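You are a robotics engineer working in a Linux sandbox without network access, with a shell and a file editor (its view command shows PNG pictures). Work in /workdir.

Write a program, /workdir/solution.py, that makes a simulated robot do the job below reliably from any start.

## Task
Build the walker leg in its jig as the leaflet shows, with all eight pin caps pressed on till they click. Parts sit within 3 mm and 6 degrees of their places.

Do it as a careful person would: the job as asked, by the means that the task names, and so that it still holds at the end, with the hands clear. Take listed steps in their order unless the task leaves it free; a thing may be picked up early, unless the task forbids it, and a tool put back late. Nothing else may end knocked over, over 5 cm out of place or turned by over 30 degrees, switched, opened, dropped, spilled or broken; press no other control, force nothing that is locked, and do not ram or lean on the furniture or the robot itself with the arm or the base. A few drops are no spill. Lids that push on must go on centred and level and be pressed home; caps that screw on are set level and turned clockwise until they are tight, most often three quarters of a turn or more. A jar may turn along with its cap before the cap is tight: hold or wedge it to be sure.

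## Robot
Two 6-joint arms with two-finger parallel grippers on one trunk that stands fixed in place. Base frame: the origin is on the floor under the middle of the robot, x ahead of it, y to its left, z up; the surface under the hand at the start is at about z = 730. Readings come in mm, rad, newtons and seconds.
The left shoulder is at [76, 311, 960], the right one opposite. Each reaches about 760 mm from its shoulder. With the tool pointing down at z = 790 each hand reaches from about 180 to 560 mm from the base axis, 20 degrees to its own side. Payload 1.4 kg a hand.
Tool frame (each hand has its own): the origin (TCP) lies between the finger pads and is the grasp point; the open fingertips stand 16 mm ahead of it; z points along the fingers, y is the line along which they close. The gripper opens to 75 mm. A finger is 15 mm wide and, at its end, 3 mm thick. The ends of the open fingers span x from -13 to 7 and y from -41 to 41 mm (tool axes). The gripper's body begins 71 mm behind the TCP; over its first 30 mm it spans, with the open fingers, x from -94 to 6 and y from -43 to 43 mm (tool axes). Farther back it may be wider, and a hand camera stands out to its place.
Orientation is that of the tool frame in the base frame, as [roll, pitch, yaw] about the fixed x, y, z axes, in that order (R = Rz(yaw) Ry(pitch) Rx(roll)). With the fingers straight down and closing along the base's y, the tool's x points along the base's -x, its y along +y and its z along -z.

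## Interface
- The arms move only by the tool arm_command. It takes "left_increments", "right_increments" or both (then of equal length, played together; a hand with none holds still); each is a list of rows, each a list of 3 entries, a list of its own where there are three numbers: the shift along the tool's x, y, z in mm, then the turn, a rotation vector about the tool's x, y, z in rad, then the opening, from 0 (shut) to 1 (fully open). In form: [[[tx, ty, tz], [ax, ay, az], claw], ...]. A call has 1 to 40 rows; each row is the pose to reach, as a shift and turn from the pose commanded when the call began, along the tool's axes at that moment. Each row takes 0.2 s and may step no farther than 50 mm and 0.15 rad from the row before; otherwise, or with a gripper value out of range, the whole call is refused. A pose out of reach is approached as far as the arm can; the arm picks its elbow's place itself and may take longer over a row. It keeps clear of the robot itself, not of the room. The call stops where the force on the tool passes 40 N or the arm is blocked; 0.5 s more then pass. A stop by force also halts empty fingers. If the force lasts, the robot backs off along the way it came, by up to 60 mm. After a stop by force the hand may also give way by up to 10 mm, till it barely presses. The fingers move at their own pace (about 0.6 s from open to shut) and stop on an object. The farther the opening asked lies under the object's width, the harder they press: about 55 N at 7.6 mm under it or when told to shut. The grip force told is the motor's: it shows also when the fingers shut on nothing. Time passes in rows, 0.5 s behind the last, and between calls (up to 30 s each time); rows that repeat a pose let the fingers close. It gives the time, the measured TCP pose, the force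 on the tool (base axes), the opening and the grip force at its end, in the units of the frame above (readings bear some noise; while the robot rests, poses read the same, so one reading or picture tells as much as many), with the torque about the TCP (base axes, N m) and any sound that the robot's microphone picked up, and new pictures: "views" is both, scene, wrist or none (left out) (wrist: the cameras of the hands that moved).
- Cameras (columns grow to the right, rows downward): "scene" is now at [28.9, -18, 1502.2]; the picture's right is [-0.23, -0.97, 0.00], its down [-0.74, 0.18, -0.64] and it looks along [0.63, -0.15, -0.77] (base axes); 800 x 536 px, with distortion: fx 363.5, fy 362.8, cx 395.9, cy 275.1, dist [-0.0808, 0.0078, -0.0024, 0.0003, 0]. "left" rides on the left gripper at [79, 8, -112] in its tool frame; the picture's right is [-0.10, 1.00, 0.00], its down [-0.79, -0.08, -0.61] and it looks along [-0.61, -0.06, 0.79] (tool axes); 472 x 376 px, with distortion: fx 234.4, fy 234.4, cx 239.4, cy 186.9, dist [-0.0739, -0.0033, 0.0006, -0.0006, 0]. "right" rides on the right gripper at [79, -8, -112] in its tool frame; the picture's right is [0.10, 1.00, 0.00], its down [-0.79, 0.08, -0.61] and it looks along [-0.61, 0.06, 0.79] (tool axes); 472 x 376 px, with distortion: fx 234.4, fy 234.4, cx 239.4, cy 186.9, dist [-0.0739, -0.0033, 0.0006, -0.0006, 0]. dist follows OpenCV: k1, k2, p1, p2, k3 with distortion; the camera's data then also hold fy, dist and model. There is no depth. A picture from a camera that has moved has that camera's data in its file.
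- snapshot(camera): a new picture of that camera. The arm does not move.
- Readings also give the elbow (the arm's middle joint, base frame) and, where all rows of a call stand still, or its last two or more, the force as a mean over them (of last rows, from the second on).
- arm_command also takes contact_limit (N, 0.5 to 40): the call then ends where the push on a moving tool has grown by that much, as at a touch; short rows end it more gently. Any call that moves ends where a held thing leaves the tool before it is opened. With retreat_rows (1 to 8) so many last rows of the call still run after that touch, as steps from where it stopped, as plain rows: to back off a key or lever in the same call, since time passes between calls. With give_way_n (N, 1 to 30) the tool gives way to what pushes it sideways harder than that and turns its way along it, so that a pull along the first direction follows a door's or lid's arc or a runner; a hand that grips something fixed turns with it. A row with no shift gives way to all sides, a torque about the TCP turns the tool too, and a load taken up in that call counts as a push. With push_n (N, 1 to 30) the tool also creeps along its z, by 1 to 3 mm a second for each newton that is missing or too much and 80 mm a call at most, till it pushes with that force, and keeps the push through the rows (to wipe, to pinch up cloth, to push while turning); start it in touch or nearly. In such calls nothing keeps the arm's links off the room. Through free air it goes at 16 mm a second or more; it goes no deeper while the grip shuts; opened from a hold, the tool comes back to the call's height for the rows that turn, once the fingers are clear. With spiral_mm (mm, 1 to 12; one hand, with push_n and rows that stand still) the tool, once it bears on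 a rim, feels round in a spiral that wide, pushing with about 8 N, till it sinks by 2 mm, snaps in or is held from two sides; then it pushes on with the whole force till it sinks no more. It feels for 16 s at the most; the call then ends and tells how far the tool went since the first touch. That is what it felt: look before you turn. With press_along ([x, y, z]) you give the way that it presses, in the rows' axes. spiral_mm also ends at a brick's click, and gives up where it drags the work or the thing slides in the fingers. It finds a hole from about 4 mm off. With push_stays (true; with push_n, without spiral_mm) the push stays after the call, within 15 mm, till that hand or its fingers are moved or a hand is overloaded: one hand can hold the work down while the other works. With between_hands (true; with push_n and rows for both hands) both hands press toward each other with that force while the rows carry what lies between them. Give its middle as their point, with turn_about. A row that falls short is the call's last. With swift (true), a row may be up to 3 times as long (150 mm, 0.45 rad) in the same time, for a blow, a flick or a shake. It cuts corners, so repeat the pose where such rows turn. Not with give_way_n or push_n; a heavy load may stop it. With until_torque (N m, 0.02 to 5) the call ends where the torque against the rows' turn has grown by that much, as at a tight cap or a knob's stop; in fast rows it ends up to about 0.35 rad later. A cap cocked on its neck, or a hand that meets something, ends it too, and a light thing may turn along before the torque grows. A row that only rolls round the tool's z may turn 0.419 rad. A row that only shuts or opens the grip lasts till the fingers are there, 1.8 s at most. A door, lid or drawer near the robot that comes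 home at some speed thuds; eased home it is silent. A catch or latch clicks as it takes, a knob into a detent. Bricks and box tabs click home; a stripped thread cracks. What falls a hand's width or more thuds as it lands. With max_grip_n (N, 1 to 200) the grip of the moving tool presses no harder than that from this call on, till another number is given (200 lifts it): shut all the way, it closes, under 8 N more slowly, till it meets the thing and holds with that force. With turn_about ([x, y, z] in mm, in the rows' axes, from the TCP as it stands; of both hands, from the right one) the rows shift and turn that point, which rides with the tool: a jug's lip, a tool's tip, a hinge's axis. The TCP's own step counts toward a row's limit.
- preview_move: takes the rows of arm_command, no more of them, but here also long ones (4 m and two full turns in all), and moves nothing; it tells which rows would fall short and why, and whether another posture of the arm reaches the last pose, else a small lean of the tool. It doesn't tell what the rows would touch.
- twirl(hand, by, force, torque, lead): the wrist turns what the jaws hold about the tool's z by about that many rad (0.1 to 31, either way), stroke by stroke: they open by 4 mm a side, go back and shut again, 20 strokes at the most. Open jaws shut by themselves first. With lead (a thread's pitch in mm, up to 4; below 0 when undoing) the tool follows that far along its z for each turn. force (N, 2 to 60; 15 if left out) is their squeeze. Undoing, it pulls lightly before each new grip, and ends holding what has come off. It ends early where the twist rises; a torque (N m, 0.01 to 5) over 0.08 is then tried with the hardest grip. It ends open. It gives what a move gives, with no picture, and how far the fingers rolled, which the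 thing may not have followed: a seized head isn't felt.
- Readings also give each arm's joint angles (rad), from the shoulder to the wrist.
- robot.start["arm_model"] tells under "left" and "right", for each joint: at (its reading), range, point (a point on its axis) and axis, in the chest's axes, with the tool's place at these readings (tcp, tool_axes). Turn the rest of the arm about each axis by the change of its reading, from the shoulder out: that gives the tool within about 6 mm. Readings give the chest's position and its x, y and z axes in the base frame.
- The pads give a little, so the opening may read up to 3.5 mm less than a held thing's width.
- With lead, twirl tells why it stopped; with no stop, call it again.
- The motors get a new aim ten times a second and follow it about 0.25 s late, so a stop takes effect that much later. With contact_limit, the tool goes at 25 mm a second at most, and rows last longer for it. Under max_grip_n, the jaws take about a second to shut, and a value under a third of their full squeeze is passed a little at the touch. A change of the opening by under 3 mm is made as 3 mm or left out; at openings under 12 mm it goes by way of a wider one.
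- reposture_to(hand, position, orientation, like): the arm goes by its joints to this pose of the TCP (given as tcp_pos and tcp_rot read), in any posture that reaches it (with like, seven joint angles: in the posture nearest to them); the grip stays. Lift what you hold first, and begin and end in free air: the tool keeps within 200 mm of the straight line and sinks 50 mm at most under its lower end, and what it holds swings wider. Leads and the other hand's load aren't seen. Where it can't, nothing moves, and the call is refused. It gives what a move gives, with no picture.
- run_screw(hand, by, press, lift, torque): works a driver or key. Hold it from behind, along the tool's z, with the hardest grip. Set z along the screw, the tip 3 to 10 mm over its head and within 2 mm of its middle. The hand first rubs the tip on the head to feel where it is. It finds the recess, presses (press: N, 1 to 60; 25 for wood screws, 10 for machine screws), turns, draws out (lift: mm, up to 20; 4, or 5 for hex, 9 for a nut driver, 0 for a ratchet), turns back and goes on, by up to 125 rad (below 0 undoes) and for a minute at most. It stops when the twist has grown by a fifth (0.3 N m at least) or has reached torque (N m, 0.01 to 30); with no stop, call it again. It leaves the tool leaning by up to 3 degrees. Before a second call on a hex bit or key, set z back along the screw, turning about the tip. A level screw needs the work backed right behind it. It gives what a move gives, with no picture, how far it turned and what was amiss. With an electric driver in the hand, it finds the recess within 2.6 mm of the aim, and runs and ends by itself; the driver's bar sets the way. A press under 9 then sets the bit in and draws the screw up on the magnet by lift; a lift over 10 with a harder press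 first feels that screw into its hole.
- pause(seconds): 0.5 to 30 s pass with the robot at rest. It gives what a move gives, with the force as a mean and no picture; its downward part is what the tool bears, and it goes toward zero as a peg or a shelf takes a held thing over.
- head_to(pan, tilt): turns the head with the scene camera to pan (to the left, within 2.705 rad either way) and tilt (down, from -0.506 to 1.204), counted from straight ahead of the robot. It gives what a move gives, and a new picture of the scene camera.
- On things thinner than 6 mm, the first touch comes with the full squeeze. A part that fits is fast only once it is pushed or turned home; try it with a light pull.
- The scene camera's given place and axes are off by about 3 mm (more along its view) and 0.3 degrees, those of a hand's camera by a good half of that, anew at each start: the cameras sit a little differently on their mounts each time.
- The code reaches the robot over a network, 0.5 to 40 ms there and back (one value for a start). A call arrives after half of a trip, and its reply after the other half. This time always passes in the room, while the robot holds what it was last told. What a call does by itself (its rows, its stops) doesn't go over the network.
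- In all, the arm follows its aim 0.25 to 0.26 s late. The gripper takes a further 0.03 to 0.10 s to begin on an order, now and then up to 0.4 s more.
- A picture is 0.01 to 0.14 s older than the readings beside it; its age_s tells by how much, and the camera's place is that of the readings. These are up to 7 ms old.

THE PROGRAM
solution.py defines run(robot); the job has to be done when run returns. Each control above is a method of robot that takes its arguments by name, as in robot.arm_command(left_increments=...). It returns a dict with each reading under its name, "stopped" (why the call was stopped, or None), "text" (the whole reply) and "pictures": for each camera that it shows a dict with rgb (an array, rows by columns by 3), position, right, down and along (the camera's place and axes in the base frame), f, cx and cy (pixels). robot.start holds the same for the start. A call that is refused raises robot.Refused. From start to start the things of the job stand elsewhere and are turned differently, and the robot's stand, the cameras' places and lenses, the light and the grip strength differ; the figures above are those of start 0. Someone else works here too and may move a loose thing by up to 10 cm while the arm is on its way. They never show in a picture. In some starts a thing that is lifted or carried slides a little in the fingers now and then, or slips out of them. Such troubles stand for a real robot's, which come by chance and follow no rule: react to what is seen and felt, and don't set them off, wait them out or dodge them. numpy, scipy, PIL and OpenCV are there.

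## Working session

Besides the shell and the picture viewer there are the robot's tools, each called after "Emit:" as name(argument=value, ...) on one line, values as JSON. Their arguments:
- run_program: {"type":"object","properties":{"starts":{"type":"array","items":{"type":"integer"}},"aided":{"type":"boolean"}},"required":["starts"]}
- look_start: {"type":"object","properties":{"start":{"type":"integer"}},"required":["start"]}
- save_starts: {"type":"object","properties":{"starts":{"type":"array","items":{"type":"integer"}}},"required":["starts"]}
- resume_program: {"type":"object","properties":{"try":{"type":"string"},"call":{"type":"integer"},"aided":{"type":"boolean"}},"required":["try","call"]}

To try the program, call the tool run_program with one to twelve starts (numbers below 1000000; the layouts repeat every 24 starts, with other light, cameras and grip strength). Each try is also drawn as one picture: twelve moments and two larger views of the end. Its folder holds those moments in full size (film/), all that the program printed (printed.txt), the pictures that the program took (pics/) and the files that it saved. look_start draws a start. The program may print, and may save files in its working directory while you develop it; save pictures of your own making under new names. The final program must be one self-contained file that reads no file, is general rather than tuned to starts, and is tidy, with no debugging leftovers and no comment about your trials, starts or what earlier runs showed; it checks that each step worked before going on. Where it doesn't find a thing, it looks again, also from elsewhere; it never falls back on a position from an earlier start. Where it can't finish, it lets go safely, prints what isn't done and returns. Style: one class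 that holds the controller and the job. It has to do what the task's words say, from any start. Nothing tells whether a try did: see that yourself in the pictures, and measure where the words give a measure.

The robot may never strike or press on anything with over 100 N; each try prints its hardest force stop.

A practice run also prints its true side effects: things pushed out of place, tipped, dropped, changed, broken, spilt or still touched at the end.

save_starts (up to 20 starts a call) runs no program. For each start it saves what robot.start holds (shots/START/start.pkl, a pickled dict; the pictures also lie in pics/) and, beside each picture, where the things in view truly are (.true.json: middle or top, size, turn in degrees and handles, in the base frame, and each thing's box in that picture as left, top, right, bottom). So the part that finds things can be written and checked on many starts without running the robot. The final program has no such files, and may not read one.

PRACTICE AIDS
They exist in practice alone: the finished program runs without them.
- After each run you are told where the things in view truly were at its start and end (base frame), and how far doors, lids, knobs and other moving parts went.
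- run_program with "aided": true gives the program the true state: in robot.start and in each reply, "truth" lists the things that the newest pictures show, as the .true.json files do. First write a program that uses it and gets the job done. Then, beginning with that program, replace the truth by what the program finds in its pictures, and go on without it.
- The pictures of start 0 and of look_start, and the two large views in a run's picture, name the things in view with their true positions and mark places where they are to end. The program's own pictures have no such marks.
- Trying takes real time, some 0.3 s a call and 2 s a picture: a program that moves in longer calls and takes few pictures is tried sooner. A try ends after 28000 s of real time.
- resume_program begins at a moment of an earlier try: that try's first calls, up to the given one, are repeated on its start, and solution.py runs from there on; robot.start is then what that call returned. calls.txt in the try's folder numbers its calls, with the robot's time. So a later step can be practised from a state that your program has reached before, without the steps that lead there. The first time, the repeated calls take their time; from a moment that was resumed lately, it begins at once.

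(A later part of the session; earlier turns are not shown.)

View /workdir/runs/045_start430346/film.png

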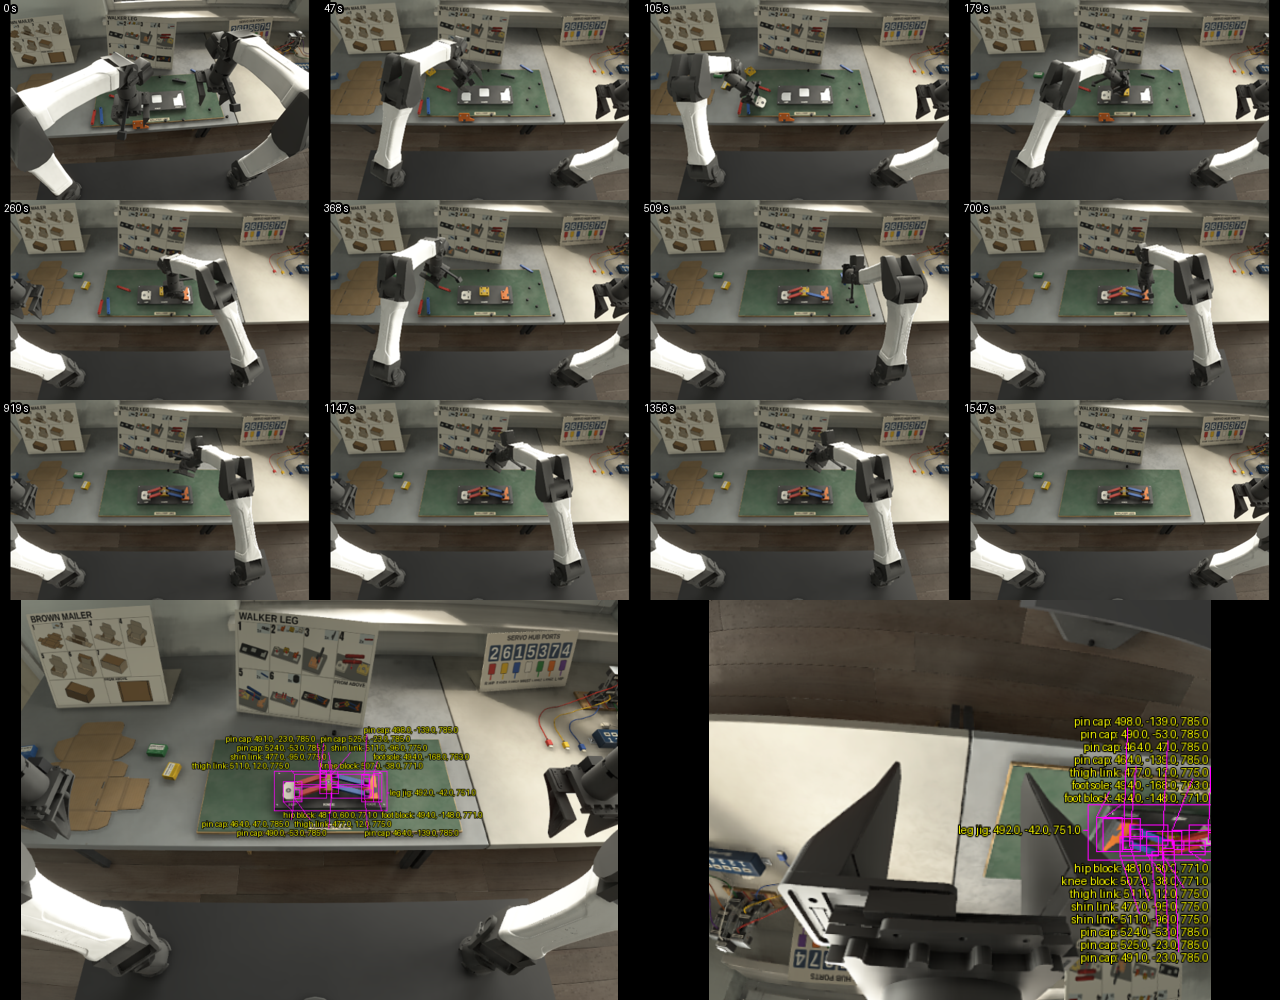

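```bash
cd /workdir; cat src/90_steps.py
```

```text
    # ------------------------------------------------------------ handling

    def bear(self, arm, grip, steps, point=(0, 0, 0)):
        """Takes what sits at grip in the hand through steps of (its pose, the force it exerts at its point, rows)."""
        aims = [(self.steer(arm, T @ inv(grip), force, apply(T, [point])[0]), rows) for T, force, rows in steps]
        try:
            if not self.play(arm, aims, pressing=True):
                self.play(arm, aims[-1:], pressing=True)
        except Setback:  # a stop against the work does no harm, and what came of it is looked at next
            self.log('STOP in bear')
            self.play(arm, [(arm.q, 2)])

    def confirm_hold(self, arm):
        """Gives the part up as fallen if the fingers no longer have it."""
        held = arm.held
        if abs(arm.width - held.width + 1) > 4.5 if held.firm else arm.width < 2:
            self.log('width %.1f of %.1f' % (arm.width, held.width))
            for seat in self.seats:  # it may have dropped into the seat that it was meant for, if that is near
                seat.unsure &= norm(gap(self.jig @ seat.T, self.carried(arm))[:2]) < 40
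            self.suspect(held.kind, self.carried(arm))
            self.release(arm)
            raise Setback('the %s is not in the fingers as it should be' % held.kind.name)

    def follow(self, arm, thing, spread):
        """Finds a part anew as the hand comes down on it."""
        view = self.look(arm)
        found = refind(view, thing, spread, self.screens(thing), 0.7)
        self.log('  refind %.2f' % found.merit, gap(thing.T, found.T), view, None, 'near')
        if found.merit > CREDIBLE[thing.name] - 0.1:
            thing.T = found.T
        elif not trunk_hides(view.T[:3, 3], thing.T[:3, 3]):
            self.lift(arm, 30)
            raise Setback('the %s is not where it was' % thing.name)

    def shove(self, thing):
        """Shifts a part along the ground with the shut fingertips."""
        plan = self.plan_shove(thing)
        if plan is None:
            return
        arm, tip, planned = plan.arm, inv(plan.hand), thing.T
        self.log('SHOVE %s %s by %s %s press %s at %s' % (thing.name, thing.xy.round(), (plan.end - plan.start).round(), arm.name, plan.press, plan.start.round()))
        self.use(arm)
        arm.claw = 1.0
        self.hover(arm, shifted(plan.hand, plan.start), 40)
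        for spread, height, claw in ((5, 25, 1.0), (2, 2 * plan.press, 0.0)):
            self.follow(arm, thing, spread)
            arm.claw, error = claw, gap(planned, thing.T)[:3]
            self.lower(arm, shifted(plan.hand, plan.start + error), height)
        start, end, down = plan.start + error, plan.end + error, -plan.press * Z
        path = along(np.array([np.r_[start[:2], end[2]], end]), 12)
        steps = [(pose(start), down / 3, 4), (pose(path[0]), down, 3)]
        self.bear(arm, tip, steps + [(pose(point), down + unit(end - start), 2) for point in (*path, end)])
        self.log('  shoved', gap(pose(end), self.tool(arm) @ tip), self.look(arm), None, 'shoved')
        self.loose = [other for other in self.loose if other is not thing]
        self.expect(thing.kind, plan.rest)
        self.upset.add(thing.name)
        self.lift(arm, 50)

    def pick(self, thing):
        """Takes a loose part in the fingers; one that cannot be taken where it lies is shifted first."""
        failures, thing.evidence, thing.looks = self.failures_at(thing.xy), 0.0, 0
        plan = self.plan_pick(thing) if failures % 4 < 3 else None
        if plan is None:
            self.shunned.append(thing.T)
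            if failures:
                self.shove(thing)
            raise Setback('there is no way to take the %s' % thing.name)
        arm, inner = plan.arm, inv(thing.T) @ plan.tool
        self.log('PICK %s %s %s cost %.1f lean %.0f w %.0f %s' % (thing.name, thing.xy.round(), arm.name, plan.cost, np.degrees(np.arccos(min(1, -plan.tool[2, 2]))), plan.width, 'seat' if plan.seat else 'LAY' + '*' * plan.makeshift))
        self.use(arm)
        arm.claw = 1.0
        self.hover(arm, plan.tool, 30)
        self.shunned.append(plan.tool)
        for spread, height in ((5, 13), (2, 0)):
            self.follow(arm, thing, spread)
            arm.claw = min(1.0, plan.opening / OPEN)
            self.lower(arm, thing.T @ inner, height)
        for again in (True, False):
            off = gap(thing.T @ inner, self.tool(arm))
            self.log('  at %.0f' % (plan.opening - plan.width), off)
            if off[2] < 2.2 + (not again) + 3 * plan.makeshift and norm(off[:2]) < 3.5:
                break
            if not again:
                self.lift(arm, 40)
                raise Setback('the fingers met something beside the %s' % thing.name)
            self.lower(arm, thing.T @ inner, 0)
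        if plan.makeshift:  # the fingertips stay on the ground while they close, to get as much of the part as they can
            self.bear(arm, inv(inner), [(thing.T, -2.5 * Z, 4)], inner[:3, 3])
        grip = inv(self.tool(arm)) @ thing.T
        grip[1, 3] = inv(inner)[1, 3]
        self.set_opening(arm, 0, 6)
        self.loose = [other for other in self.loose if other is not thing]
        seen = inv(nudged(arm.mount, arm.error[MOUNT])) @ grip
        arm.held = Record(kind=thing.kind, seen=seen, anchor=seen, width=plan.width, firm=not plan.makeshift,
                          score=0.65, failures=0)
        self.confirm_hold(arm)
        self.shunned.pop()
        self.lift(arm, 40)
        self.confirm_hold(arm)
        view = self.look(arm)
        score = self.check_grip(arm, view, first=True)
        self.log('  grip %.2f w %.1f' % (score, arm.width), gap(grip, self.grip(arm)), view, arm, 'grip')
        if score > 0.5 and arm.held.firm:  # the part is midway between the fingers, which tells how the camera sits
            middle = apply(arm.held.seen @ inner, [PAD])
            self.learn(arm, lambda error, _: apply(nudged(arm.mount, error[MOUNT]), middle)[:, 1], np.array([[0.25]]))

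    def release(self, arm):
        """Takes the load off the part, opens the fingers and lifts them clear."""
        held, arm.held = arm.held, None
        self.play(arm, [(arm.q, 2)])
        self.set_opening(arm, max(held.width, arm.width) + TIGHT_PLAY + 1, 5)
        self.lift(arm, 50)

    def lay_down(self, arm, plan):
        """Sets the held part down on the board and lets go."""
        kind = arm.held.kind
        self.hover(arm, plan.place @ inv(self.grip(arm)), 28)
        self.check_grip(arm, self.look(arm))
        for height in (10, -3):
            self.lower(arm, plan.place @ inv(self.grip(arm)), height)
        self.regrasps += 1
        self.expect(kind, plan.rest)
        self.release(arm)

    def deliver(self, arm):
        """Takes the held part to its seat, or to where it can be gripped better."""
        held = arm.held
        for seat in self.seats:
            seat.unsure = False
        hold = arm, inv(self.grip(arm))[None], np.array([held.width]), np.zeros(1)
        direct = held.firm and held.failures < (2 if held.kind.name == 'cap' else 3)
        plan = self.route(held.kind, [hold], self.relief(), direct)
        if plan is None:
            self.put_aside(arm)
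        elif plan.seat is None:
            self.log('LAY %s cost %.1f' % (plan.place[:3, 3].round(), plan.cost))
            self.lay_down(arm, plan)
        else:
            self.log('SEAT %s cost %.1f lean %.0f' % (plan.place[:2, 3].round(), plan.cost, np.degrees(np.arccos(min(1, -(plan.place @ inv(self.grip(arm)))[2, 2])))))
            self.insert(arm, plan.seat, plan.place)

    def put_aside(self, arm):
        """Sets the held part down, however it is held, on the nearest free spot."""
        kind, T = arm.held.kind, self.carried(arm)
        spots = self.spots(self.relief(), kind)
        places = spots @ resting(kind.body, T[:3, :3])
        place = places[np.minimum(posture_cost(arm.side, arm.error, places @ inv(self.grip(arm)), 45), 1e3).argmin()]
        self.upset.add(kind.name)
        self.log('ASIDE %s' % place[:3, 3].round())
        self.lay_down(arm, Record(place=shifted(place, 1.5 * Z), rest=place))

    # ------------------------------------------------------------ fitting

    def line_up(self, arm, first):
        """Brings the held part to just over a pose in the jig's frame, by sight of both."""
        for _ in range(2):
            self.hover(arm, self.jig @ first @ inv(self.grip(arm)), 26)
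            for height in (13, 5):
                self.lower(arm, self.jig @ first @ inv(self.grip(arm)), height)
                self.confirm_hold(arm)
                view = self.look(arm)
                seen = self.sight_jig(arm, view) or self.sight_jig(arm, view, search=True)
                self.check_grip(arm, view)
                self.log('  hover %d %s grip %.2f' % (height, view.jig, view.grip), gap(self.jig @ first, self.carried(arm)))
                if not seen and view.matched < 0.3:
                    break
            else:
                return
            self.log('', None, view, arm, 'nojig')
            self.lift(arm, 30)
            self.regain_jig(arm)
        self.shunned.append(self.jig @ first @ inv(self.grip(arm)))
        raise Setback('the jig cannot be seen from over the seat')

    def insert(self, arm, seat, place):
        """Puts the held part into a seat, where it is to have a pose in the jig's frame."""
        held, entry = arm.held, ENTRIES[seat.name]
        firsts = np.array([first_touch(place, entry.depth, way) for way in entry.ways])
        k = (np.minimum(posture_cost(arm.side, arm.error, self.jig @ firsts @ inv(self.grip(arm)), 40), 50)
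             + [2 * seat.tried.count(i) for i in range(len(firsts))]).argmin()
        seat.tried.append(k)
        seat.aimed, seat.unsure, self.heard = place, True, ''
        self.line_up(arm, firsts[k])
        way, first, home = entry.ways[k], self.jig @ firsts[k], self.jig @ place
        if way is STRAIGHT:
            steps = [(shifted(first, -2 * Z), 0 * Z, 3), (shifted(first, -2 * Z), -1.5 * Z, 2)]
            steps += [(shifted(first, -4 * Z), d - 2 * Z, 2) for d in (X, Y, -X, -Y)] + [(home, -3 * Z, 3)]
        else:
            side, down = home[:3, :3] @ way.toward, shifted(first, -3 * Z)
            within, home = shifted(first, 3.5 * side - 3.5 * Z), shifted(home, max(entry.depth - 9, 0) * Z)
            steps = [(down, 0 * Z, 3), (down, -1.5 * Z, 2), (within, 2.5 * side - 1.5 * Z, 5),
                     (within, 2.5 * side - 1.5 * Z, 1), (home, 1.5 * side - 3 * Z, 5)]
        steps += [(home, -entry.push * Z, 3), (home, -entry.push * Z, 1), (home, -2 * Z, 3)]
        self.bear(arm, self.grip(arm), steps, way.low)
        self.jig_doubt = self.jig_doubt + [0.5, 0.5, 1e-5]
        self.confirm_hold(arm)
        view = self.look(arm)
        self.sight_jig(arm, view)
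        self.check_grip(arm, view)
        off = gap(self.jig @ place, self.carried(arm))
        self.log('  pushed way %d %s grip %.2f' % (k, view.jig, view.grip), off, view, arm, 'in')
        tilt = 0.13 if seat.name in ('cap', 'sole') else 0.05
        sunk = off[2] < entry.home and norm(off[:2]) < 3.5 and norm(off[3:5]) < tilt
        if seat.name == 'cap' and (sunk or 'snap' in self.heard):
            sunk = self.click(arm, self.grip(arm), self.carried(arm)) or sunk
        if not sunk:
            held.failures += 1
            self.shunned.append(home @ inv(self.grip(arm)))
            self.lift(arm, entry.depth + 20)
            raise Setback('the %s did not go in' % seat.name)
        self.release(arm)

    def click(self, arm, grip, T):
        """Presses what sits at grip in the hand, and is now at T, down harder and harder until a cap clicks."""
        for force in CLICK_FORCES:
            if 'snap' not in self.heard:
                self.bear(arm, grip, [(T, -force * Z, 7), (T, -force * Z, 2), (T, -2 * Z, 5)])
                self.log('  press %d heard %s' % (force, self.heard), gap(T, self.tool(arm) @ grip))
        return 'snap' in self.heard

    def poke(self, arm, point, force):
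        """Presses down on a point with the tips of the shut fingers; with no force given, until a cap clicks."""
        touch = self.plan_touch([arm], [(point + 6 * Z, self.relief())])
        if touch.cost == np.inf:
            return
        arm.claw, T, tip = 0.0, pose(point), inv(touch.hand)
        self.hover(arm, T @ inv(tip), 22)
        jig = self.jig
        self.sight_jig(arm, self.look(arm))
        T = self.jig @ inv(jig) @ T
        for height in (12, 5):
            self.lower(arm, T @ inv(tip), height)
        self.bear(arm, tip, [(T, -1 * Z, 4), (T, -(force or 4) * Z, 5), (T, -(force or 4) * Z, 2), (T, -2 * Z, 3)])
        self.log('  poked', gap(T, self.tool(arm) @ tip))
        if not force:
            self.click(arm, tip, T)
        self.lift(arm, 50)
        self.set_opening(arm, OPEN, 4)

    def judge(self, view, name, place):
        """Fits a part at its seat; the find tells whether it sits as it should."""
        body, home = SHAPES[name], self.jig @ place
        others = [(other, self.jig @ T) for other, T in self.built if T is not place]
        starts = [home, shifted(home, 5 * Z)] + [shifted(home, 10 * Z)] * (ENTRIES[name].depth > 10)
        prior = belief((2, 2, 4), 0.01 if name == 'cap' else 0.05)
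        fits = [fit(view, [(body, np.eye(4))], T, prior, (4, 3) + FINE, others) for T in starts]
        found = max(fits, key=lambda f: f.score + 0.04 * (f is fits[0]))
        telling = sole_before_foot(view, self.jig) if name == 'sole' else silhouette(view, [(body, found.T)], -1)
        off, colours = gap(home, found.T), tints(view.rgb[telling & view.free])
        self.log('  judge %s %s n%d %s like %.2f/%d' % (name, ' '.join('%.2f' % f.score for f in fits), found.count, view.jig, likeness(colours, name).sum() / (len(colours) + 1), len(colours)), off, view, None, 'judge')
        found.coloured = likeness(colours, name).sum() >= (0.6 if name in ('cap', 'sole') else 0.12) * len(colours)
        found.there = found.score > max(CREDIBLE[name], 0.4) and norm(off[:2]) < 5 and found.coloured
        corners_off = norm(apply(found.T, body.hull) - apply(home, body.hull)).max()
        found.seated = found.there and len(colours) > 7 and norm(off[:3]) < 2.8 and corners_off < 3.8
        return found

    def secure(self, seat):
        """Checks a part that was let go at its seat, and presses it home if it needs that."""
        arm, place = self.busy, seat.aimed
        kind, cap, views = self.kinds[seat.name], seat.name == 'cap', []
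        for attempt in range(4):
            if cap and 'snap' in self.heard:
                break
            if attempt < 2:
                views.append(self.look(arm))
                self.sight_jig(arm, views[-1])
            else:
                views.append(self.look_at((self.jig @ place)[:2, 3], 215, views) or views[-1])
            found = self.judge(views[-1], seat.name, place)
            if found.seated and attempt >= {'cap': 3, 'sole': 1}.get(seat.name, 0):
                self.unheard += cap
                break
            if attempt % 2 == 0 and (found.there or seat.name == 'sole' and found.coloured):
                top = (2, -13, 16) if seat.name == 'sole' else kind.centre * [1, 1, 2]
                self.poke(self.busy, apply(found.T if found.there else self.jig @ place, [top])[0], None if cap else 6)
        else:
            seat.unsure = False
            self.suspect(kind, found.T)
            if found.there:
                self.expect(kind, found.T)
            self.audits.add(0)  # what the part rests on may have moved
            raise Setback('the %s does not sit right' % seat.name)
        seat.place, seat.unsure, self.heard, self.regrasps = place, False, '', 0
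        self.log('DONE %s' % seat.name)

    def audit(self):
        """Looks whether the blocks, the sole and the links are still in place; opens the seat of one that is not."""
        for seat in self.seats:
            seat.checked = seat.place is None or seat.name == 'cap'
        views = []
        while len(views) < 4 and (doubted := [seat for seat in self.seats if not seat.checked]):
            view = self.look_at(np.mean([(self.jig @ seat.place)[:2, 3] for seat in doubted], 0), 240, views)
            if view is None:
                return
            if view.matched < 0.3:
                self.regain_jig(self.busy)
            views.append(view)
            for seat in doubted:
                found = self.judge(view, seat.name, seat.place)
                seat.checked = found.there and found.count > 25 and norm(gap(self.jig @ seat.place, found.T)[:3]) < 3.5
        for seat in self.seats:
            if not seat.checked:
                seat.place, seat.unsure = None, True
                self.log('AUDIT %s' % seat.name)
                self.secure(seat)

    # ------------------------------------------------------------ the job

    def recover(self):
        """After a setback: gets the working hand clear and finds out whether it still has its part."""
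        arm = self.busy
        try:
            if arm and arm.held:
                self.set_opening(arm, 0)
                self.confirm_hold(arm)
            if arm and self.tool(arm)[2, 3] < BOARD + 60:
                self.lift(arm, 45)
        except (Setback, self.robot.Refused):
            pass

    def step(self, name):
        """One step toward filling a seat of a kind."""
        held = self.busy and self.busy.held
        if self.jig is None:
            self.survey()
        elif held:
            (self.deliver if held.kind.name == name else self.put_aside)(self.busy)
        elif unsure := [seat for seat in self.seats if seat.unsure]:
            self.secure(unsure[0])
        else:
            thing = self.find(name)
            if name == 'cap' and ('cap' in self.upset or abs(thing.T[2, 3] - BOARD) > 3):
                self.examine(thing)
            self.pick(thing)

    def build(self):
        """Fills the seats in the leaflet's order, with a check before the links, before the caps and at the end."""
        most = 0
        while self.patience > 0 and self.regrasps < 9:
            filled = next((i for i, seat in enumerate(self.seats) if seat.place is None), len(self.seats))
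            if len(self.built) > most:
                most, self.patience = len(self.built), PATIENCE
            try:
                if due := {count for count in self.audits if count <= filled}:
                    self.audit()
                    self.audits -= due
                elif filled < len(self.seats):
                    self.step(self.seats[filled].name)
                else:
                    return
            except (Setback, self.robot.Refused, ValueError) as setback:  # the last: a plan had nothing to go on
                self.log('SETBACK %s' % setback)
                print('Setback: %s.' % setback)
                self.patience -= 1
                self.recover()

    def finish(self):
        """Sets down whatever is still held, takes the hands away and tells what is not done."""
        for arm in self.arms:
            for action in (self.put_aside, self.put_aside, self.release, self.park, self.park):
                try:
                    if arm.held or action == self.park:
                        action(arm)
                except (Setback, self.robot.Refused, ValueError):
                    self.recover()
        missing = [seat.name for seat in self.seats if seat.place is None] + ['the click of a cap'] * self.unheard
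        print('Not done: %s.' % ', '.join(missing) if missing else 'The leg is built and all eight caps clicked.')


def run(robot):
    """Does the job."""
    builder = LegBuilder(robot)
    builder.build()
    builder.finish()
```

```bash
cd /workdir; sed -n 515,590p runs/045_start430346/calls.txt | awk '{printf "%s:%s:%s ", $1,$2,substr($4,1,3)}'; echo; ls runs/045_start430346/pics | grep png | tail -90 | tr '\n' ' '; cat dev/vw.py; cat dev/replay.py
```

```text
515:863.9:sna 516:867.4:arm 517:868.3:arm 518:870.4:arm 519:871.8:arm 520:877.5:arm 521:880.7:arm 522:880.7:sna 523:884.8:arm 524:886.1:arm 525:886.2:sna 526:887.6:arm 527:887.6:sna 528:888.8:arm 529:890.7:arm 530:892.0:arm 531:892.0:sna 532:896.0:arm 533:897.3:arm 534:898.6:arm 535:898.6:sna 536:899.9:arm 537:899.9:sna 538:905.1:arm 539:905.1:sna 540:908.8:arm 541:909.7:arm 542:911.4:arm 543:912.8:arm 544:918.5:arm 545:918.6:sna 546:924.9:arm 547:928.2:arm 548:928.2:sna 549:932.8:arm 550:932.8:sna 551:938.1:arm 552:938.1:sna 553:944.4:arm 554:947.7:arm 555:947.7:sna 556:954.6:arm 557:958.1:arm 558:958.2:sna 559:960.0:arm 560:960.0:sna 561:961.8:arm 562:963.7:arm 563:964.6:arm 564:966.3:arm 565:967.7:arm 566:973.7:arm 567:973.7:sna 568:980.1:arm 569:980.1:sna 570:984.3:arm 571:984.3:sna 572:989.2:arm 573:989.2:sna 574:998.3:arm 575:998.3:sna 576:1001.6:arm 577:1001.6:sna 578:1005.5:arm 579:1005.5:sna 580:1009.2:arm 581:1009.2:sna 582:1027.8:arm 583:1027.8:sna 584:1031.2:arm 585:1031.2:sna 586:1034.8:arm 587:1034.8:sna 588:1038.6:arm 589:1038.6:sna 590:1056.8:arm 
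569_right.png 572_right.png 574_right.png 578_right.png 582_right.png 584_right.png 586_right.png 593_right.png 596_right.png 598_right.png 600_right.png 603_right.png 606_right.png 608_right.png 616_right.png 618_right.png 620_right.png 622_right.png 624_right.png 626_right.png 628_right.png 630_right.png 633_right.png 635_right.png 637_right.png 639_right.png 641_right.png 643_right.png 645_right.png 647_right.png 650_right.png 652_right.png 654_right.png 656_right.png 658_right.png 660_right.png 662_right.png 664_right.png 667_right.png 669_right.png 671_right.png 673_right.png 675_right.png 677_right.png 679_right.png 681_right.png 684_right.png 686_right.png 688_right.png 690_right.png 692_right.png 694_right.png 696_right.png 698_right.png 700_right.png 702_right.png 705_right.png 707_right.png 709_right.png 711_right.png 713_right.png 715_right.png 717_right.png 719_right.png 721_right.png 723_right.png 726_right.png 728_right.png 730_right.png 732_right.png 734_right.png 736_right.png 738_right.png 740_right.png 742_right.png 744_right.png 746_right.png 749_right.png 751_right.png 753_right.png 755_right.png 757_right.png 759_right.png 761_right.png 763_right.png 765_right.png 768_right.png 770_right.png 772_right.png 774_right.png exec(open('/workdir/dev/lib.py').read())
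def load_run(d):
    L,V=pickle.load(open(f'/workdir/runs/{d}/log.pkl','rb')); return L,V
def view_of(L,V,i):
    n,k,r=L[i]; c,p=list(r['pictures'].items())[0]; v=make_view(dict(p,rgb=cv2.imdecode(p['rgb'],1))); v.bodies=[]
    if i in V: v.T=V[i]['T']; v.free=np.unpackbits(V[i]['free'])[:v.free.size].reshape(v.free.shape)>0; v.bodies=[(SHAPES[k],T) for k,T in V[i]['bodies']]; v.names=[k for k,T in V[i]['bodies']]
    return v
if __name__=='__main__':
    a=sys.argv[1:]; opt={k:v for k,v in (x.split('=') for x in a if '=' in x)}; a=[x for x in a if '=' not in x]; ims=[]; sc=int(opt.get('sc',1)); cols=int(opt.get('cols',3))
    for x in a:
        if not x.isdigit(): L,V=load_run(x); continue
        i=int(x)
        while not L[i][2].get('pictures'): i-=1
        v=view_of(L,V,i); im=overlay(v,v.bodies if opt.get('o','1')=='1' else [],sc=sc)
        if 'crop' in opt: x0,y0,x1,y1=[int(t)*sc for t in opt['crop'].split(',')]; im=im[y0:y1,x0:x1].copy()
        cv2.putText(im,str(i),(4,16),0,.55,(0,255,255),2); ims.append(im)
    h,w=max(i.shape[0] for i in ims),max(i.shape[1] for i in ims); ims=[np.pad(i,((0,h-i.shape[0]),(0,w-i.shape[1]),(0,0))) for i in ims]
    cols=min(cols,len(ims)); ims+=[ims[0]*0]*(-len(ims)%cols); cv2.imwrite('/tmp/m.png',np.vstack([np.hstack(ims[i:i+cols]) for i in range(0,len(ims),cols)]))
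# python3 dev/replay.py 020_start31 114 [more calls]: replays a run with its own code; saves the builder's state before the first plan/call after each index
import sys,pickle,os,cv2,copy
d=sys.argv[1]; stops=sorted(int(a) for a in sys.argv[2:])
os.makedirs('/tmp/rp',exist_ok=True); os.chdir('/tmp/rp')
G={'__name__':'sol'}; exec(open(f'/workdir/runs/{d}/solution.py').read(),G)
L,V=pickle.load(open(f'/workdir/runs/{d}/log.pkl','rb'))
def dec(r):
    return dict(r,pictures={c:dict(p,rgb=cv2.imdecode(p['rgb'],1)) for c,p in r['pictures'].items()}) if r.get('pictures') else r
class Done(BaseException): pass
class R:
    Refused=type('Refused',(Exception,),{})
    def __init__(s): s.start=dec(L[0][2]); s.log=[0]; s.views={}
    def __getattr__(s,name):
        def f(**k):
            i=len(s.log)
            if stops and i>stops[0]:
                st={k:v for k,v in b.__dict__.items() if k not in('robot',)}
                pickle.dump(st,open(f'/workdir/runs/{d}/state{stops.pop(0)}.pkl','wb'))
                if not stops: raise Done
            assert L[i][0]==name,(i,name,L[i][0]); s.log.append(0); return dec(L[i][2])
        return f
b=G['LegBuilder'](R())
try: b.build(); b.finish()
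except Done: pass
```

```bash
cd /workdir; cat src/70_seeing.py
```

```text
    # ------------------------------------------------------------ seeing the jig

    def look(self, arm):
        """A picture from a hand's camera, with the camera's true pose."""
        reply = self.robot.snapshot(camera=arm.name)
        self.heard += str(reply.get('heard') or '')
        view = make_view(reply['pictures'][arm.name], self.gains[arm.name])
        view.T = self.camera(arm)
        mask_hand(view, self.tool(arm), arm.width, 2 if arm.held else 4)
        return view

    @property
    def built(self):
        """The jig and the parts in it, each a (shape, pose in the jig's frame)."""
        parts = [(SHAPES[seat.name], seat.place) for seat in self.seats if seat.place is not None]
        return [(SHAPES['jig'], np.eye(4))] + parts

    def standing(self):
        """The jig and the parts in it, each a (shape, pose in the base frame)."""
        return [(body, self.jig @ T) for body, T in self.built]

    def screens(self, thing):
        """What may hide a loose part."""
        return self.standing() + [(SHAPES['board'], self.board)] * int(thing.T[2, 3] < BOARD - 2.5)

    def survey(self):
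        """Parks the arms and finds the board, the jig and leads to the loose parts with the head camera."""
        for arm in self.arms:
            self.park(arm)
        for pan, tilt in ((0.0, 1.05), (0.25, 0.95), (-0.25, 1.15)):
            view = make_view(self.robot.head_to(pan=pan, tilt=tilt)['pictures']['scene'], self.gains['scene'])
            board = find_board(view)
            jig = None if board is None else find_jig(view, board, self.built)
            if jig is not None:
                break
        else:
            raise Setback('the jig was not found')
        if self.jig is None:
            self.jig, self.board, self.rough_board = jig, board, board
        elif norm(gap(self.jig, jig) * [1, 1, 1, 150, 150, 150]) > 8:
            self.log('JIG MOVED', gap(self.jig, jig))
            self.jig, self.jig_doubt = jig, np.array([25, 25, 4e-4])
        self.note_bare(view)
        cells = window(board, board[:2, 3], BOARD_SIZE / 2 + 130)
        self.leads = find_leads(view, cells, board, self.standing(), self.wanted())
        self.leads = [lead for lead in self.leads if not self.explained(lead, self.loose)]
        self.log('survey ' + ' '.join('%s%s%.2f' % (lead.name, lead.xy.round(), lead.score) for lead in self.leads if lead.score > 0.3))

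    def learn(self, arm, miss, noise):
        """Corrects the arm's errors and the jig's pose by a measurement, miss(errors, jig), if it is likely enough."""
        def jig(state):
            return nudged(self.jig, np.r_[state[30:32], 0, 0, 0, state[32]])

        state = before = np.r_[arm.error, 0, 0, 0]
        doubt = np.diag(np.r_[np.zeros(30), self.jig_doubt])
        doubt[:30, :30] = arm.doubt
        for _ in range(3):
            r, *others = (miss(s[:30], jig(s)) for s in (state, *(state + 1e-5 * np.eye(33))))
            J = (np.array(others) - r).T / 1e-5
            S = J @ doubt @ J.T + noise
            gain = doubt @ J.T @ np.linalg.inv(S)
            r = r + J @ (before - state)
            state = before - gain @ r
        self.chi = r @ np.linalg.solve(S, r)  # DEBUG
        if r @ np.linalg.solve(S, r) > 16 + 4 * len(r):
            return False
        doubt -= gain @ S @ gain.T
        arm.error, arm.doubt, self.jig, self.jig_doubt = state[:30], doubt[:30, :30], jig(state), np.diag(doubt)[30:]
        return True

    def sight_jig(self, arm, view, search=False):
        """Finds the jig in a hand camera's picture; learns the arm's errors from it, and how the jig has shifted."""
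        others = [(arm.held.kind.body, self.carried(arm))] if arm.held else []
        if search:
            starts = [slide(view, self.built, self.jig @ pose(R=about(2, a)), 40)[0]
                      for a in np.radians([-6, -3, 0, 3, 6])]
            found = best_fit(fit(view, self.built, T, belief(15, 0.1), (9, 9) + COARSE, others)
                             for T in starts + [self.jig])
        else:
            found = fit(view, self.built, self.jig, belief(3, 0.015), (5, 4) + FINE, others)
        view.matched = found.score if found.count >= 40 else 1.0
        view.jig = 'jig %.2f n%d' % (found.score, found.count)  # DEBUG
        if found.score < 0.3 or found.count < 40:
            return False
        seen = inv(view.T) @ found.T
        noise = 1.5 * np.linalg.inv(found.info)
        learnt = self.learn(arm, lambda error, jig: gap(jig, self.camera(arm, error) @ seen), noise)
        view.jig += ' chi%.0f' % self.chi  # DEBUG
        view.T = self.camera(arm)
        return learnt

    def regain_jig(self, arm):
        """Looks for the jig where it may have been pushed to: from above it, and then with the head."""
        for _ in range(2):
            self.jig_doubt = self.jig_doubt + [100, 100, 2e-3]
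            T, cost = self.vantages(arm, apply(self.jig, [(0, 0, 15)])[0], 280)
            self.travel(arm, T[cost.argmin()])
            view = self.look(arm)
            if self.sight_jig(arm, view, search=True):
                self.log('regained ' + view.jig)
                return
            self.survey()
        raise Setback('the jig is lost')

    def vantages(self, arm, target, far):
        """Tool poses, with costs, from which the hand's camera has a point in clear view from so far or farther."""
        *turns, extra = grid(HEADINGS, np.linspace(-0.4, 0.8, 7), (-0.4, -0.2, 0, 0.2, 0.4), (0, 45, 100)).T
        R = tool_turn(*turns)
        T = pose(target - R @ arm.mount[:3, 3] - (far + extra)[:, None] * (R @ SIGHT), R)
        cost = posture_cost(arm.side, arm.error, T, 0, 0.3) + ((np.arccos(-R[:, 2] @ SIGHT) - 0.45) / 0.35) ** 2
        cost += np.maximum(40 - trunk_gap(T), 0) / 10 + extra / 25 + 5 * trunk_hides((T @ arm.mount)[:, :3, 3], target)
        return T, np.where(np.min(hand_room(self.relief(floor=BOARD + 20), T, OPEN), 0) > 22, cost, np.inf)

    def use(self, arm):
        """Makes an arm the one that works: the other goes out of the way, and its own errors are learnt."""
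        if self.busy not in (None, arm):
            self.park(self.busy)
        self.busy = arm
        if not arm.calibrated:
            self.calibrate(arm)

    def calibrate(self, arm):
        """Looks at the jig from far, then in postures that differ as much as may be."""
        centre, arm.claw, sightings = apply(self.jig, [(0, 0, 15)])[0], 1.0, 0
        T, cost = self.vantages(arm, centre, 310)
        poses = [T[cost.argmin()]]
        T, cost = self.vantages(arm, centre, 235)
        T = T[cost < cost.min() + 2.2]
        q = joints_for(arm.side, T, arm.error, TYPICAL_LOAD) * [1, 1, 1, 1, 1.3, 0.45]
        chosen = [norm(q - q.mean(0)).argmin()]
        for _ in range(6):
            chosen.append(norm(q[:, None] - q[chosen]).min(1).argmax())
        for T in poses + [T[i] for i in chosen[:1] + sorted(chosen[1:], key=lambda i: q[i, 5])]:
            self.travel(arm, T)
            view = self.look(arm)
            sightings += self.sight_jig(arm, view, search=True)
            self.note_bare(view)
            self.log('cal %s %d %s' % (arm.name, sightings, view.jig))
        arm.calibrated = sightings > 3
        if not arm.calibrated:
            arm.error, arm.doubt = ERROR_MEAN.copy(), np.diag(ERROR_SPREAD ** 2)
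            self.survey()
            raise Setback('the jig was not seen')

    def check_grip(self, arm, view, first=False):
        """Finds how the part sits in the fingers, and whether it has slid since the first look."""
        held, axes = arm.held, self.tool(arm)[:3, :3]
        body, T, cap = [(held.kind.body, np.eye(4))], view.T @ held.anchor, held.kind.name == 'cap' and held.firm
        if first or not cap:
            prior = belief((1, 2, 1), (0.01, 0.02, 0.02), axes)
        else:
            prior = belief((0.3, 0.3, 0.6), 0.01, T[:3, :3])
        found = fit(view, body, T, prior, (5, 4) * first + FINE, self.standing(), self.carried(arm))
        if found.score < 0.85 * held.score:
            if held.firm:
                turns, spread = np.outer((-0.15, 0.15), Y), (0.02, 0.2, 0.02)
            else:  # the part may have swung square to the fingers, or any other way
                face = max(np.vstack([T[:3, :3].T, -T[:3, :3].T]) @ axes, key=lambda normal: normal[1])
                turns, spread = np.vstack([np.cross(face, Y), 0.3 * np.eye(3), -0.3 * np.eye(3)]), 0.2
            prior = belief((0.4, 0.4, 4), 0.01, T[:3, :3]) if cap else belief((5, 2, 4), spread, axes)
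            pad = self.tool(arm) @ pose(PAD)
            starts = [shifted(T, d * Z) for d in (0, -4, 3)]
            if not cap:
                starts += [pad @ pose(R=rot(turn)) @ inv(pad) @ T for turn in turns]
                starts += [shifted(T, d * axes[:, 0]) for d in (-5, 5)]
            slid = best_fit(fit(view, body, T, prior, COARSE[2 * cap:], self.standing(), start) for start in starts)
            self.log('  slid? %.2f -> %.2f' % (found.score, slid.score), gap(self.grip(arm), inv(self.tool(arm)) @ slid.T))
            if slid.score > found.score + 0.1:
                found, first = slid, True
        view.grip = found.score  # DEBUG
        held.seen = inv(view.T) @ found.T
        if first:
            held.anchor, held.score = held.seen, max(found.score, 0.65)
        return found.score

    # ------------------------------------------------------------ finding parts

    def wanted(self):
        return [name for name in self.kinds if self.open_seats(name)]

    def note_bare(self, view):
        """Notes where a picture shows the board to be empty; the dark walls of parts take on its green."""
        tint, shown, _ = from_above(view, CELLS, BOARD)
        dark = cv2.morphologyEx(tint[..., 0], cv2.MORPH_BLACKHAT, disc(9)) > 0.4
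        self.bare[shown] = cv2.blur(np.float32(greenness(tint) * ~dark), (3, 3))[shown] > 0.4

    def expect(self, kind, T):
        """Notes a loose part that is known to have been left in a pose."""
        self.loose.append(Record(kind=kind, name=kind.name, T=T, xy=apply(T, [kind.centre])[0, :2],
                                 merit=0.9, fresh=False, looks=0, evidence=0.15))

    def suspect(self, kind, T):
        """Notes that a part has strayed, and may lie any way up near a pose."""
        self.leads.append(Record(name=kind.name, xy=apply(T, [kind.centre])[0, :2], score=URGENT))
        self.upset.add(kind.name)

    def explained(self, lead, things):
        """Whether a lead points to one of the things."""
        return any(thing.name == lead.name and norm(thing.xy - lead.xy) < 10 + 0.3 * thing.kind.radius
                   for thing in things)

    def look_at(self, xy, far, unlike=()):
        """A picture of a place on the table from close by, unlike earlier views; None if no hand gets there."""
        options = []
        for arm in self.arms:
            T, cost = self.vantages(arm, np.r_[xy, BOARD + 5], far)
            cost += 0.4 * np.abs(joints_for(arm.side, T, arm.error, TYPICAL_LOAD) - arm.q).max(1) * (arm is self.busy)
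            cost += 1.5 * (arm is not self.busy) - arm.side * np.clip(xy[1] / 60, -2, 2)
            for view in unlike:
                cost += 4 * np.exp(-norm(T[:, :3, :3] @ SIGHT - unit(np.r_[xy, BOARD] - view.T[:3, 3])) ** 2 / 0.25)
            options.append((cost.min(), arm, T[cost.argmin()]))
        cost, arm, T = min(options, key=lambda option: option[0])
        if cost == np.inf:
            return None
        self.use(arm)
        arm.claw = 1.0
        self.travel(arm, T)
        view = self.look(arm)
        self.sight_jig(arm, view)
        return view

    def inspect(self, target, unlike, thorough):
        """Looks closely at a thing or a lead and takes stock there."""
        self.leads = [lead for lead in self.leads if lead is not target]
        view = self.look_at(target.xy, 205, unlike)
        if view is None:
            self.loose = [thing for thing in self.loose if thing is not target]
        else:
            self.take_stock(view, target, thorough)
        return view

    def examine(self, cap):
        """Settles from several sides how a cap lies that may have fallen over, for one view can deceive."""
        kind, views, fits = cap.kind, [], []
        level = apply(cap.T, kind.body.hull)[:, 2].min()
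        for _ in range(3):
            view = self.look_at(cap.xy, 175, views)
            if view is None:
                return
            guesses = [Record(kind=kind, name='cap', T=shifted(resting(kind.body, R), (*cap.xy, level)))
                       for R in CAP_ATTITUDES]
            views.append(view)
            fits.append([refind(view, guess, 4, self.screens(guess), 0.7) for guess in guesses])
            self.log('', None, view, None, 'cap')
        merits = np.array([[found.merit for found in row] for row in fits])
        k = (merits.mean(0) + 0.03 * (np.arange(len(CAP_ATTITUDES)) == 0)).argmax()
        cap.T = fits[merits[:, k].argmax()][k].T
        self.log('examine %d up %s lying %s holes %s' % (k, merits[:, 0].round(2), merits[:, 1 + merits.mean(0)[1:].argmax()].round(2), np.round([reversed_cap(view, row[k].T) for view, row in zip(views, fits)], 2)))
        if sum(reversed_cap(view, row[k].T) * row[k].merit for view, row in zip(views, fits)) > 0:
            cap.T = cap.T @ pose(12 * Z, about(0, np.pi))
        if cap.T[2, 2] < 0.9:
            self.upset.add('cap')

    def take_stock(self, view, target, thorough):
        """Makes out the parts about a target, if thorough also on the jig, and forgets those that are not there."""
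        standing = self.standing()
        prior = belief((5, 5, 1), (0.002, 0.002, 0.008))
        found = fit(view, [(SHAPES['board'], np.eye(4))], self.rough_board, prior, COARSE, standing)
        self.board = levelled(found.T, BOARD) if found.score > 0.3 else self.rough_board
        platforms = [(self.board, BOARD_SIZE, BOARD, TABLE), (self.jig, JIG_SIZE, BOARD + JIG_TOP, BOARD)]
        self.note_bare(view)

        def in_view(item):
            ring = np.c_[circle(*item.xy, 0.7 * self.kinds[item.name].radius + 6, 8), np.full(8, BOARD + 7)]
            return norm(item.xy - target.xy) < 110 and at(view.free, project(view, ring)).all()

        finds = [refind(view, thing, 4, self.screens(thing))
                 for thing in self.loose if in_view(thing) or thing is target]
        finds = [thing for thing in finds if thing.merit > CREDIBLE[thing.name] + 0.1]
        leads = find_leads(view, window(self.board, target.xy, 190), self.board, standing[thorough:], self.wanted())
        leads = [lead for lead in leads
                 if lead.score > 0.25 and norm(lead.xy - target.xy) < 110 and not self.explained(lead, finds)]
        if not any(lead.name == target.name and norm(lead.xy - target.xy) < 8 for lead in leads):
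            leads.append(target)
        for lead in leads:
            kind = self.kinds[lead.name]
            usual = lead.name in ('hip', 'knee', 'foot') and lead.name not in self.upset
            fits = identify(view, kind, lead.xy, kind.rests[:1] if usual else kind.rests, platforms, standing)[:1]
            sought = lead.name == target.name != 'cap' and lead.name in self.upset and lead is not target
            if sought and lead.score > 0.75 and fits and fits[0].merit < CREDIBLE[lead.name] + 0.15:
                fits.append(askew(view, kind, lead.xy, platforms, standing))
            finds += fits
        self.log('stock %s %s %s: ' % (target.name, target.xy.round(), view.jig) + ' '.join('%s%s%.2f/%d' % (t.name, t.xy.round(), t.merit, np.degrees(np.arccos(min(t.T[2, 2], 1)))) for t in finds if t.merit > 0.3))
        for thing in finds:
            thing.fresh = norm(thing.xy - target.xy) < 50
            earlier = [old for old in self.loose if old.name == thing.name and norm(old.xy - thing.xy) < 25]
            thing.looks = thing.fresh + max((old.looks for old in earlier), default=0)
            before = max((old.evidence for old in earlier if alike(old, thing)), default=0)
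            thing.evidence = thing.merit - CREDIBLE[thing.name] + before
        finds = [thing for thing in finds if thing.merit > CREDIBLE[thing.name]]
        finds += [thing for thing in self.loose if not in_view(thing) and thing is not target]
        self.loose = []
        for thing in sorted(finds, key=lambda thing: {'cap': 0.45, 'sole': 0.2}.get(thing.name, 0) - thing.merit):
            if not any(overlap(thing, other) for other in self.loose):
                self.loose.append(thing)
        self.leads = [lead for lead in self.leads if not self.explained(lead, self.loose)
                      and not (in_view(lead) and norm(lead.xy - target.xy) < 60)]
        self.log('', None, view, None, 'stock')

    def failures_at(self, xy):
        return sum(norm(T[:2, 3] - xy) < 40 for T in self.shunned)

    def promise(self, item):
        """How likely a thing or a lead is to yield the wanted part with little trouble."""
        if hasattr(item, 'merit'):
            worth = item.merit + 0.15 * item.fresh - 0.12 * item.looks * (item.evidence < CONVINCING)
        else:
            worth = 0.65 * item.score
        handy = 0.08 * np.tanh(self.busy.side * item.xy[1] / 80) if self.busy else 0
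        return worth - 0.1 * min(self.failures_at(item.xy), 4) + handy

    def find(self, name):
        """A loose part of a kind, just seen from close by.

        Looks at the places that are known, then searches with the head camera, then all over the board with the hands.
        """
        for thing in self.loose:
            thing.fresh = False
        for stage, least in (('known', 0.2), ('head', 0.0), ('sweep', -np.inf)):
            if stage == 'head':
                self.survey()
                self.upset.add(name)
            if stage == 'sweep':
                places = apply(self.board, grid(np.linspace(-360, 360, 7), (-150, 0, 150), [0]))
                places = np.vstack([apply(self.jig, grid((-100, 0, 100), [0], [0])), places])
                self.leads += [Record(name=name, xy=p[:2], score=0.2) for p in places]
            view = None
            for _ in range(70):
                candidates = [item for item in self.loose + self.leads if item.name == name]
                best = max(candidates, key=self.promise, default=None)
                fresh = getattr(best, 'fresh', False)
                if fresh and (best.evidence >= CONVINCING or best.looks > 5):
                    return best
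                if best is None or self.promise(best) < least:
                    break
                view = self.inspect(best, [view] if fresh and view else [], stage == 'sweep')
        self.patience -= 4
        for seat in self.seats:  # the part may be in a seat where it was not made out
            seat.unsure = seat.place is None and seat.aimed is not None
        raise Setback('no %s was found' % name)
```

```bash
cd /workdir; ls runs/045_start430346/pics/*.png | sed 's/.*\///' | awk -F_ '$1>=545 && $1<=625' | tr '\n' ' '; python3 - <<'E'
import cv2,glob,numpy as np,json
fs=[f for f in sorted(glob.glob('/workdir/runs/045_start430346/pics/*.png')) if 556<=int(f.split('/')[-1][:3])<=620]
ims=[]
for f in fs:
    im=cv2.resize(cv2.imread(f),(354,282)); cv2.putText(im,f.split('/')[-1][:3],(4,16),0,.55,(0,255,255),2); ims.append(im)
ims=ims[:20]; ims+=[ims[0]*0]*(-len(ims)%5)
cv2.imwrite('/tmp/m.png',np.vstack([np.hstack(ims[i:i+5]) for i in range(0,len(ims),5)]))
E
```

```text
547_left.png 549_left.png 553_left.png 557_left.png 559_left.png 561_left.png 569_right.png 572_right.png 574_right.png 578_right.png 582_right.png 584_right.png 586_right.png 593_right.png 596_right.png 598_right.png 600_right.png 603_right.png 606_right.png 608_right.png 616_right.png 618_right.png 620_right.png 622_right.png 624_right.png 
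```

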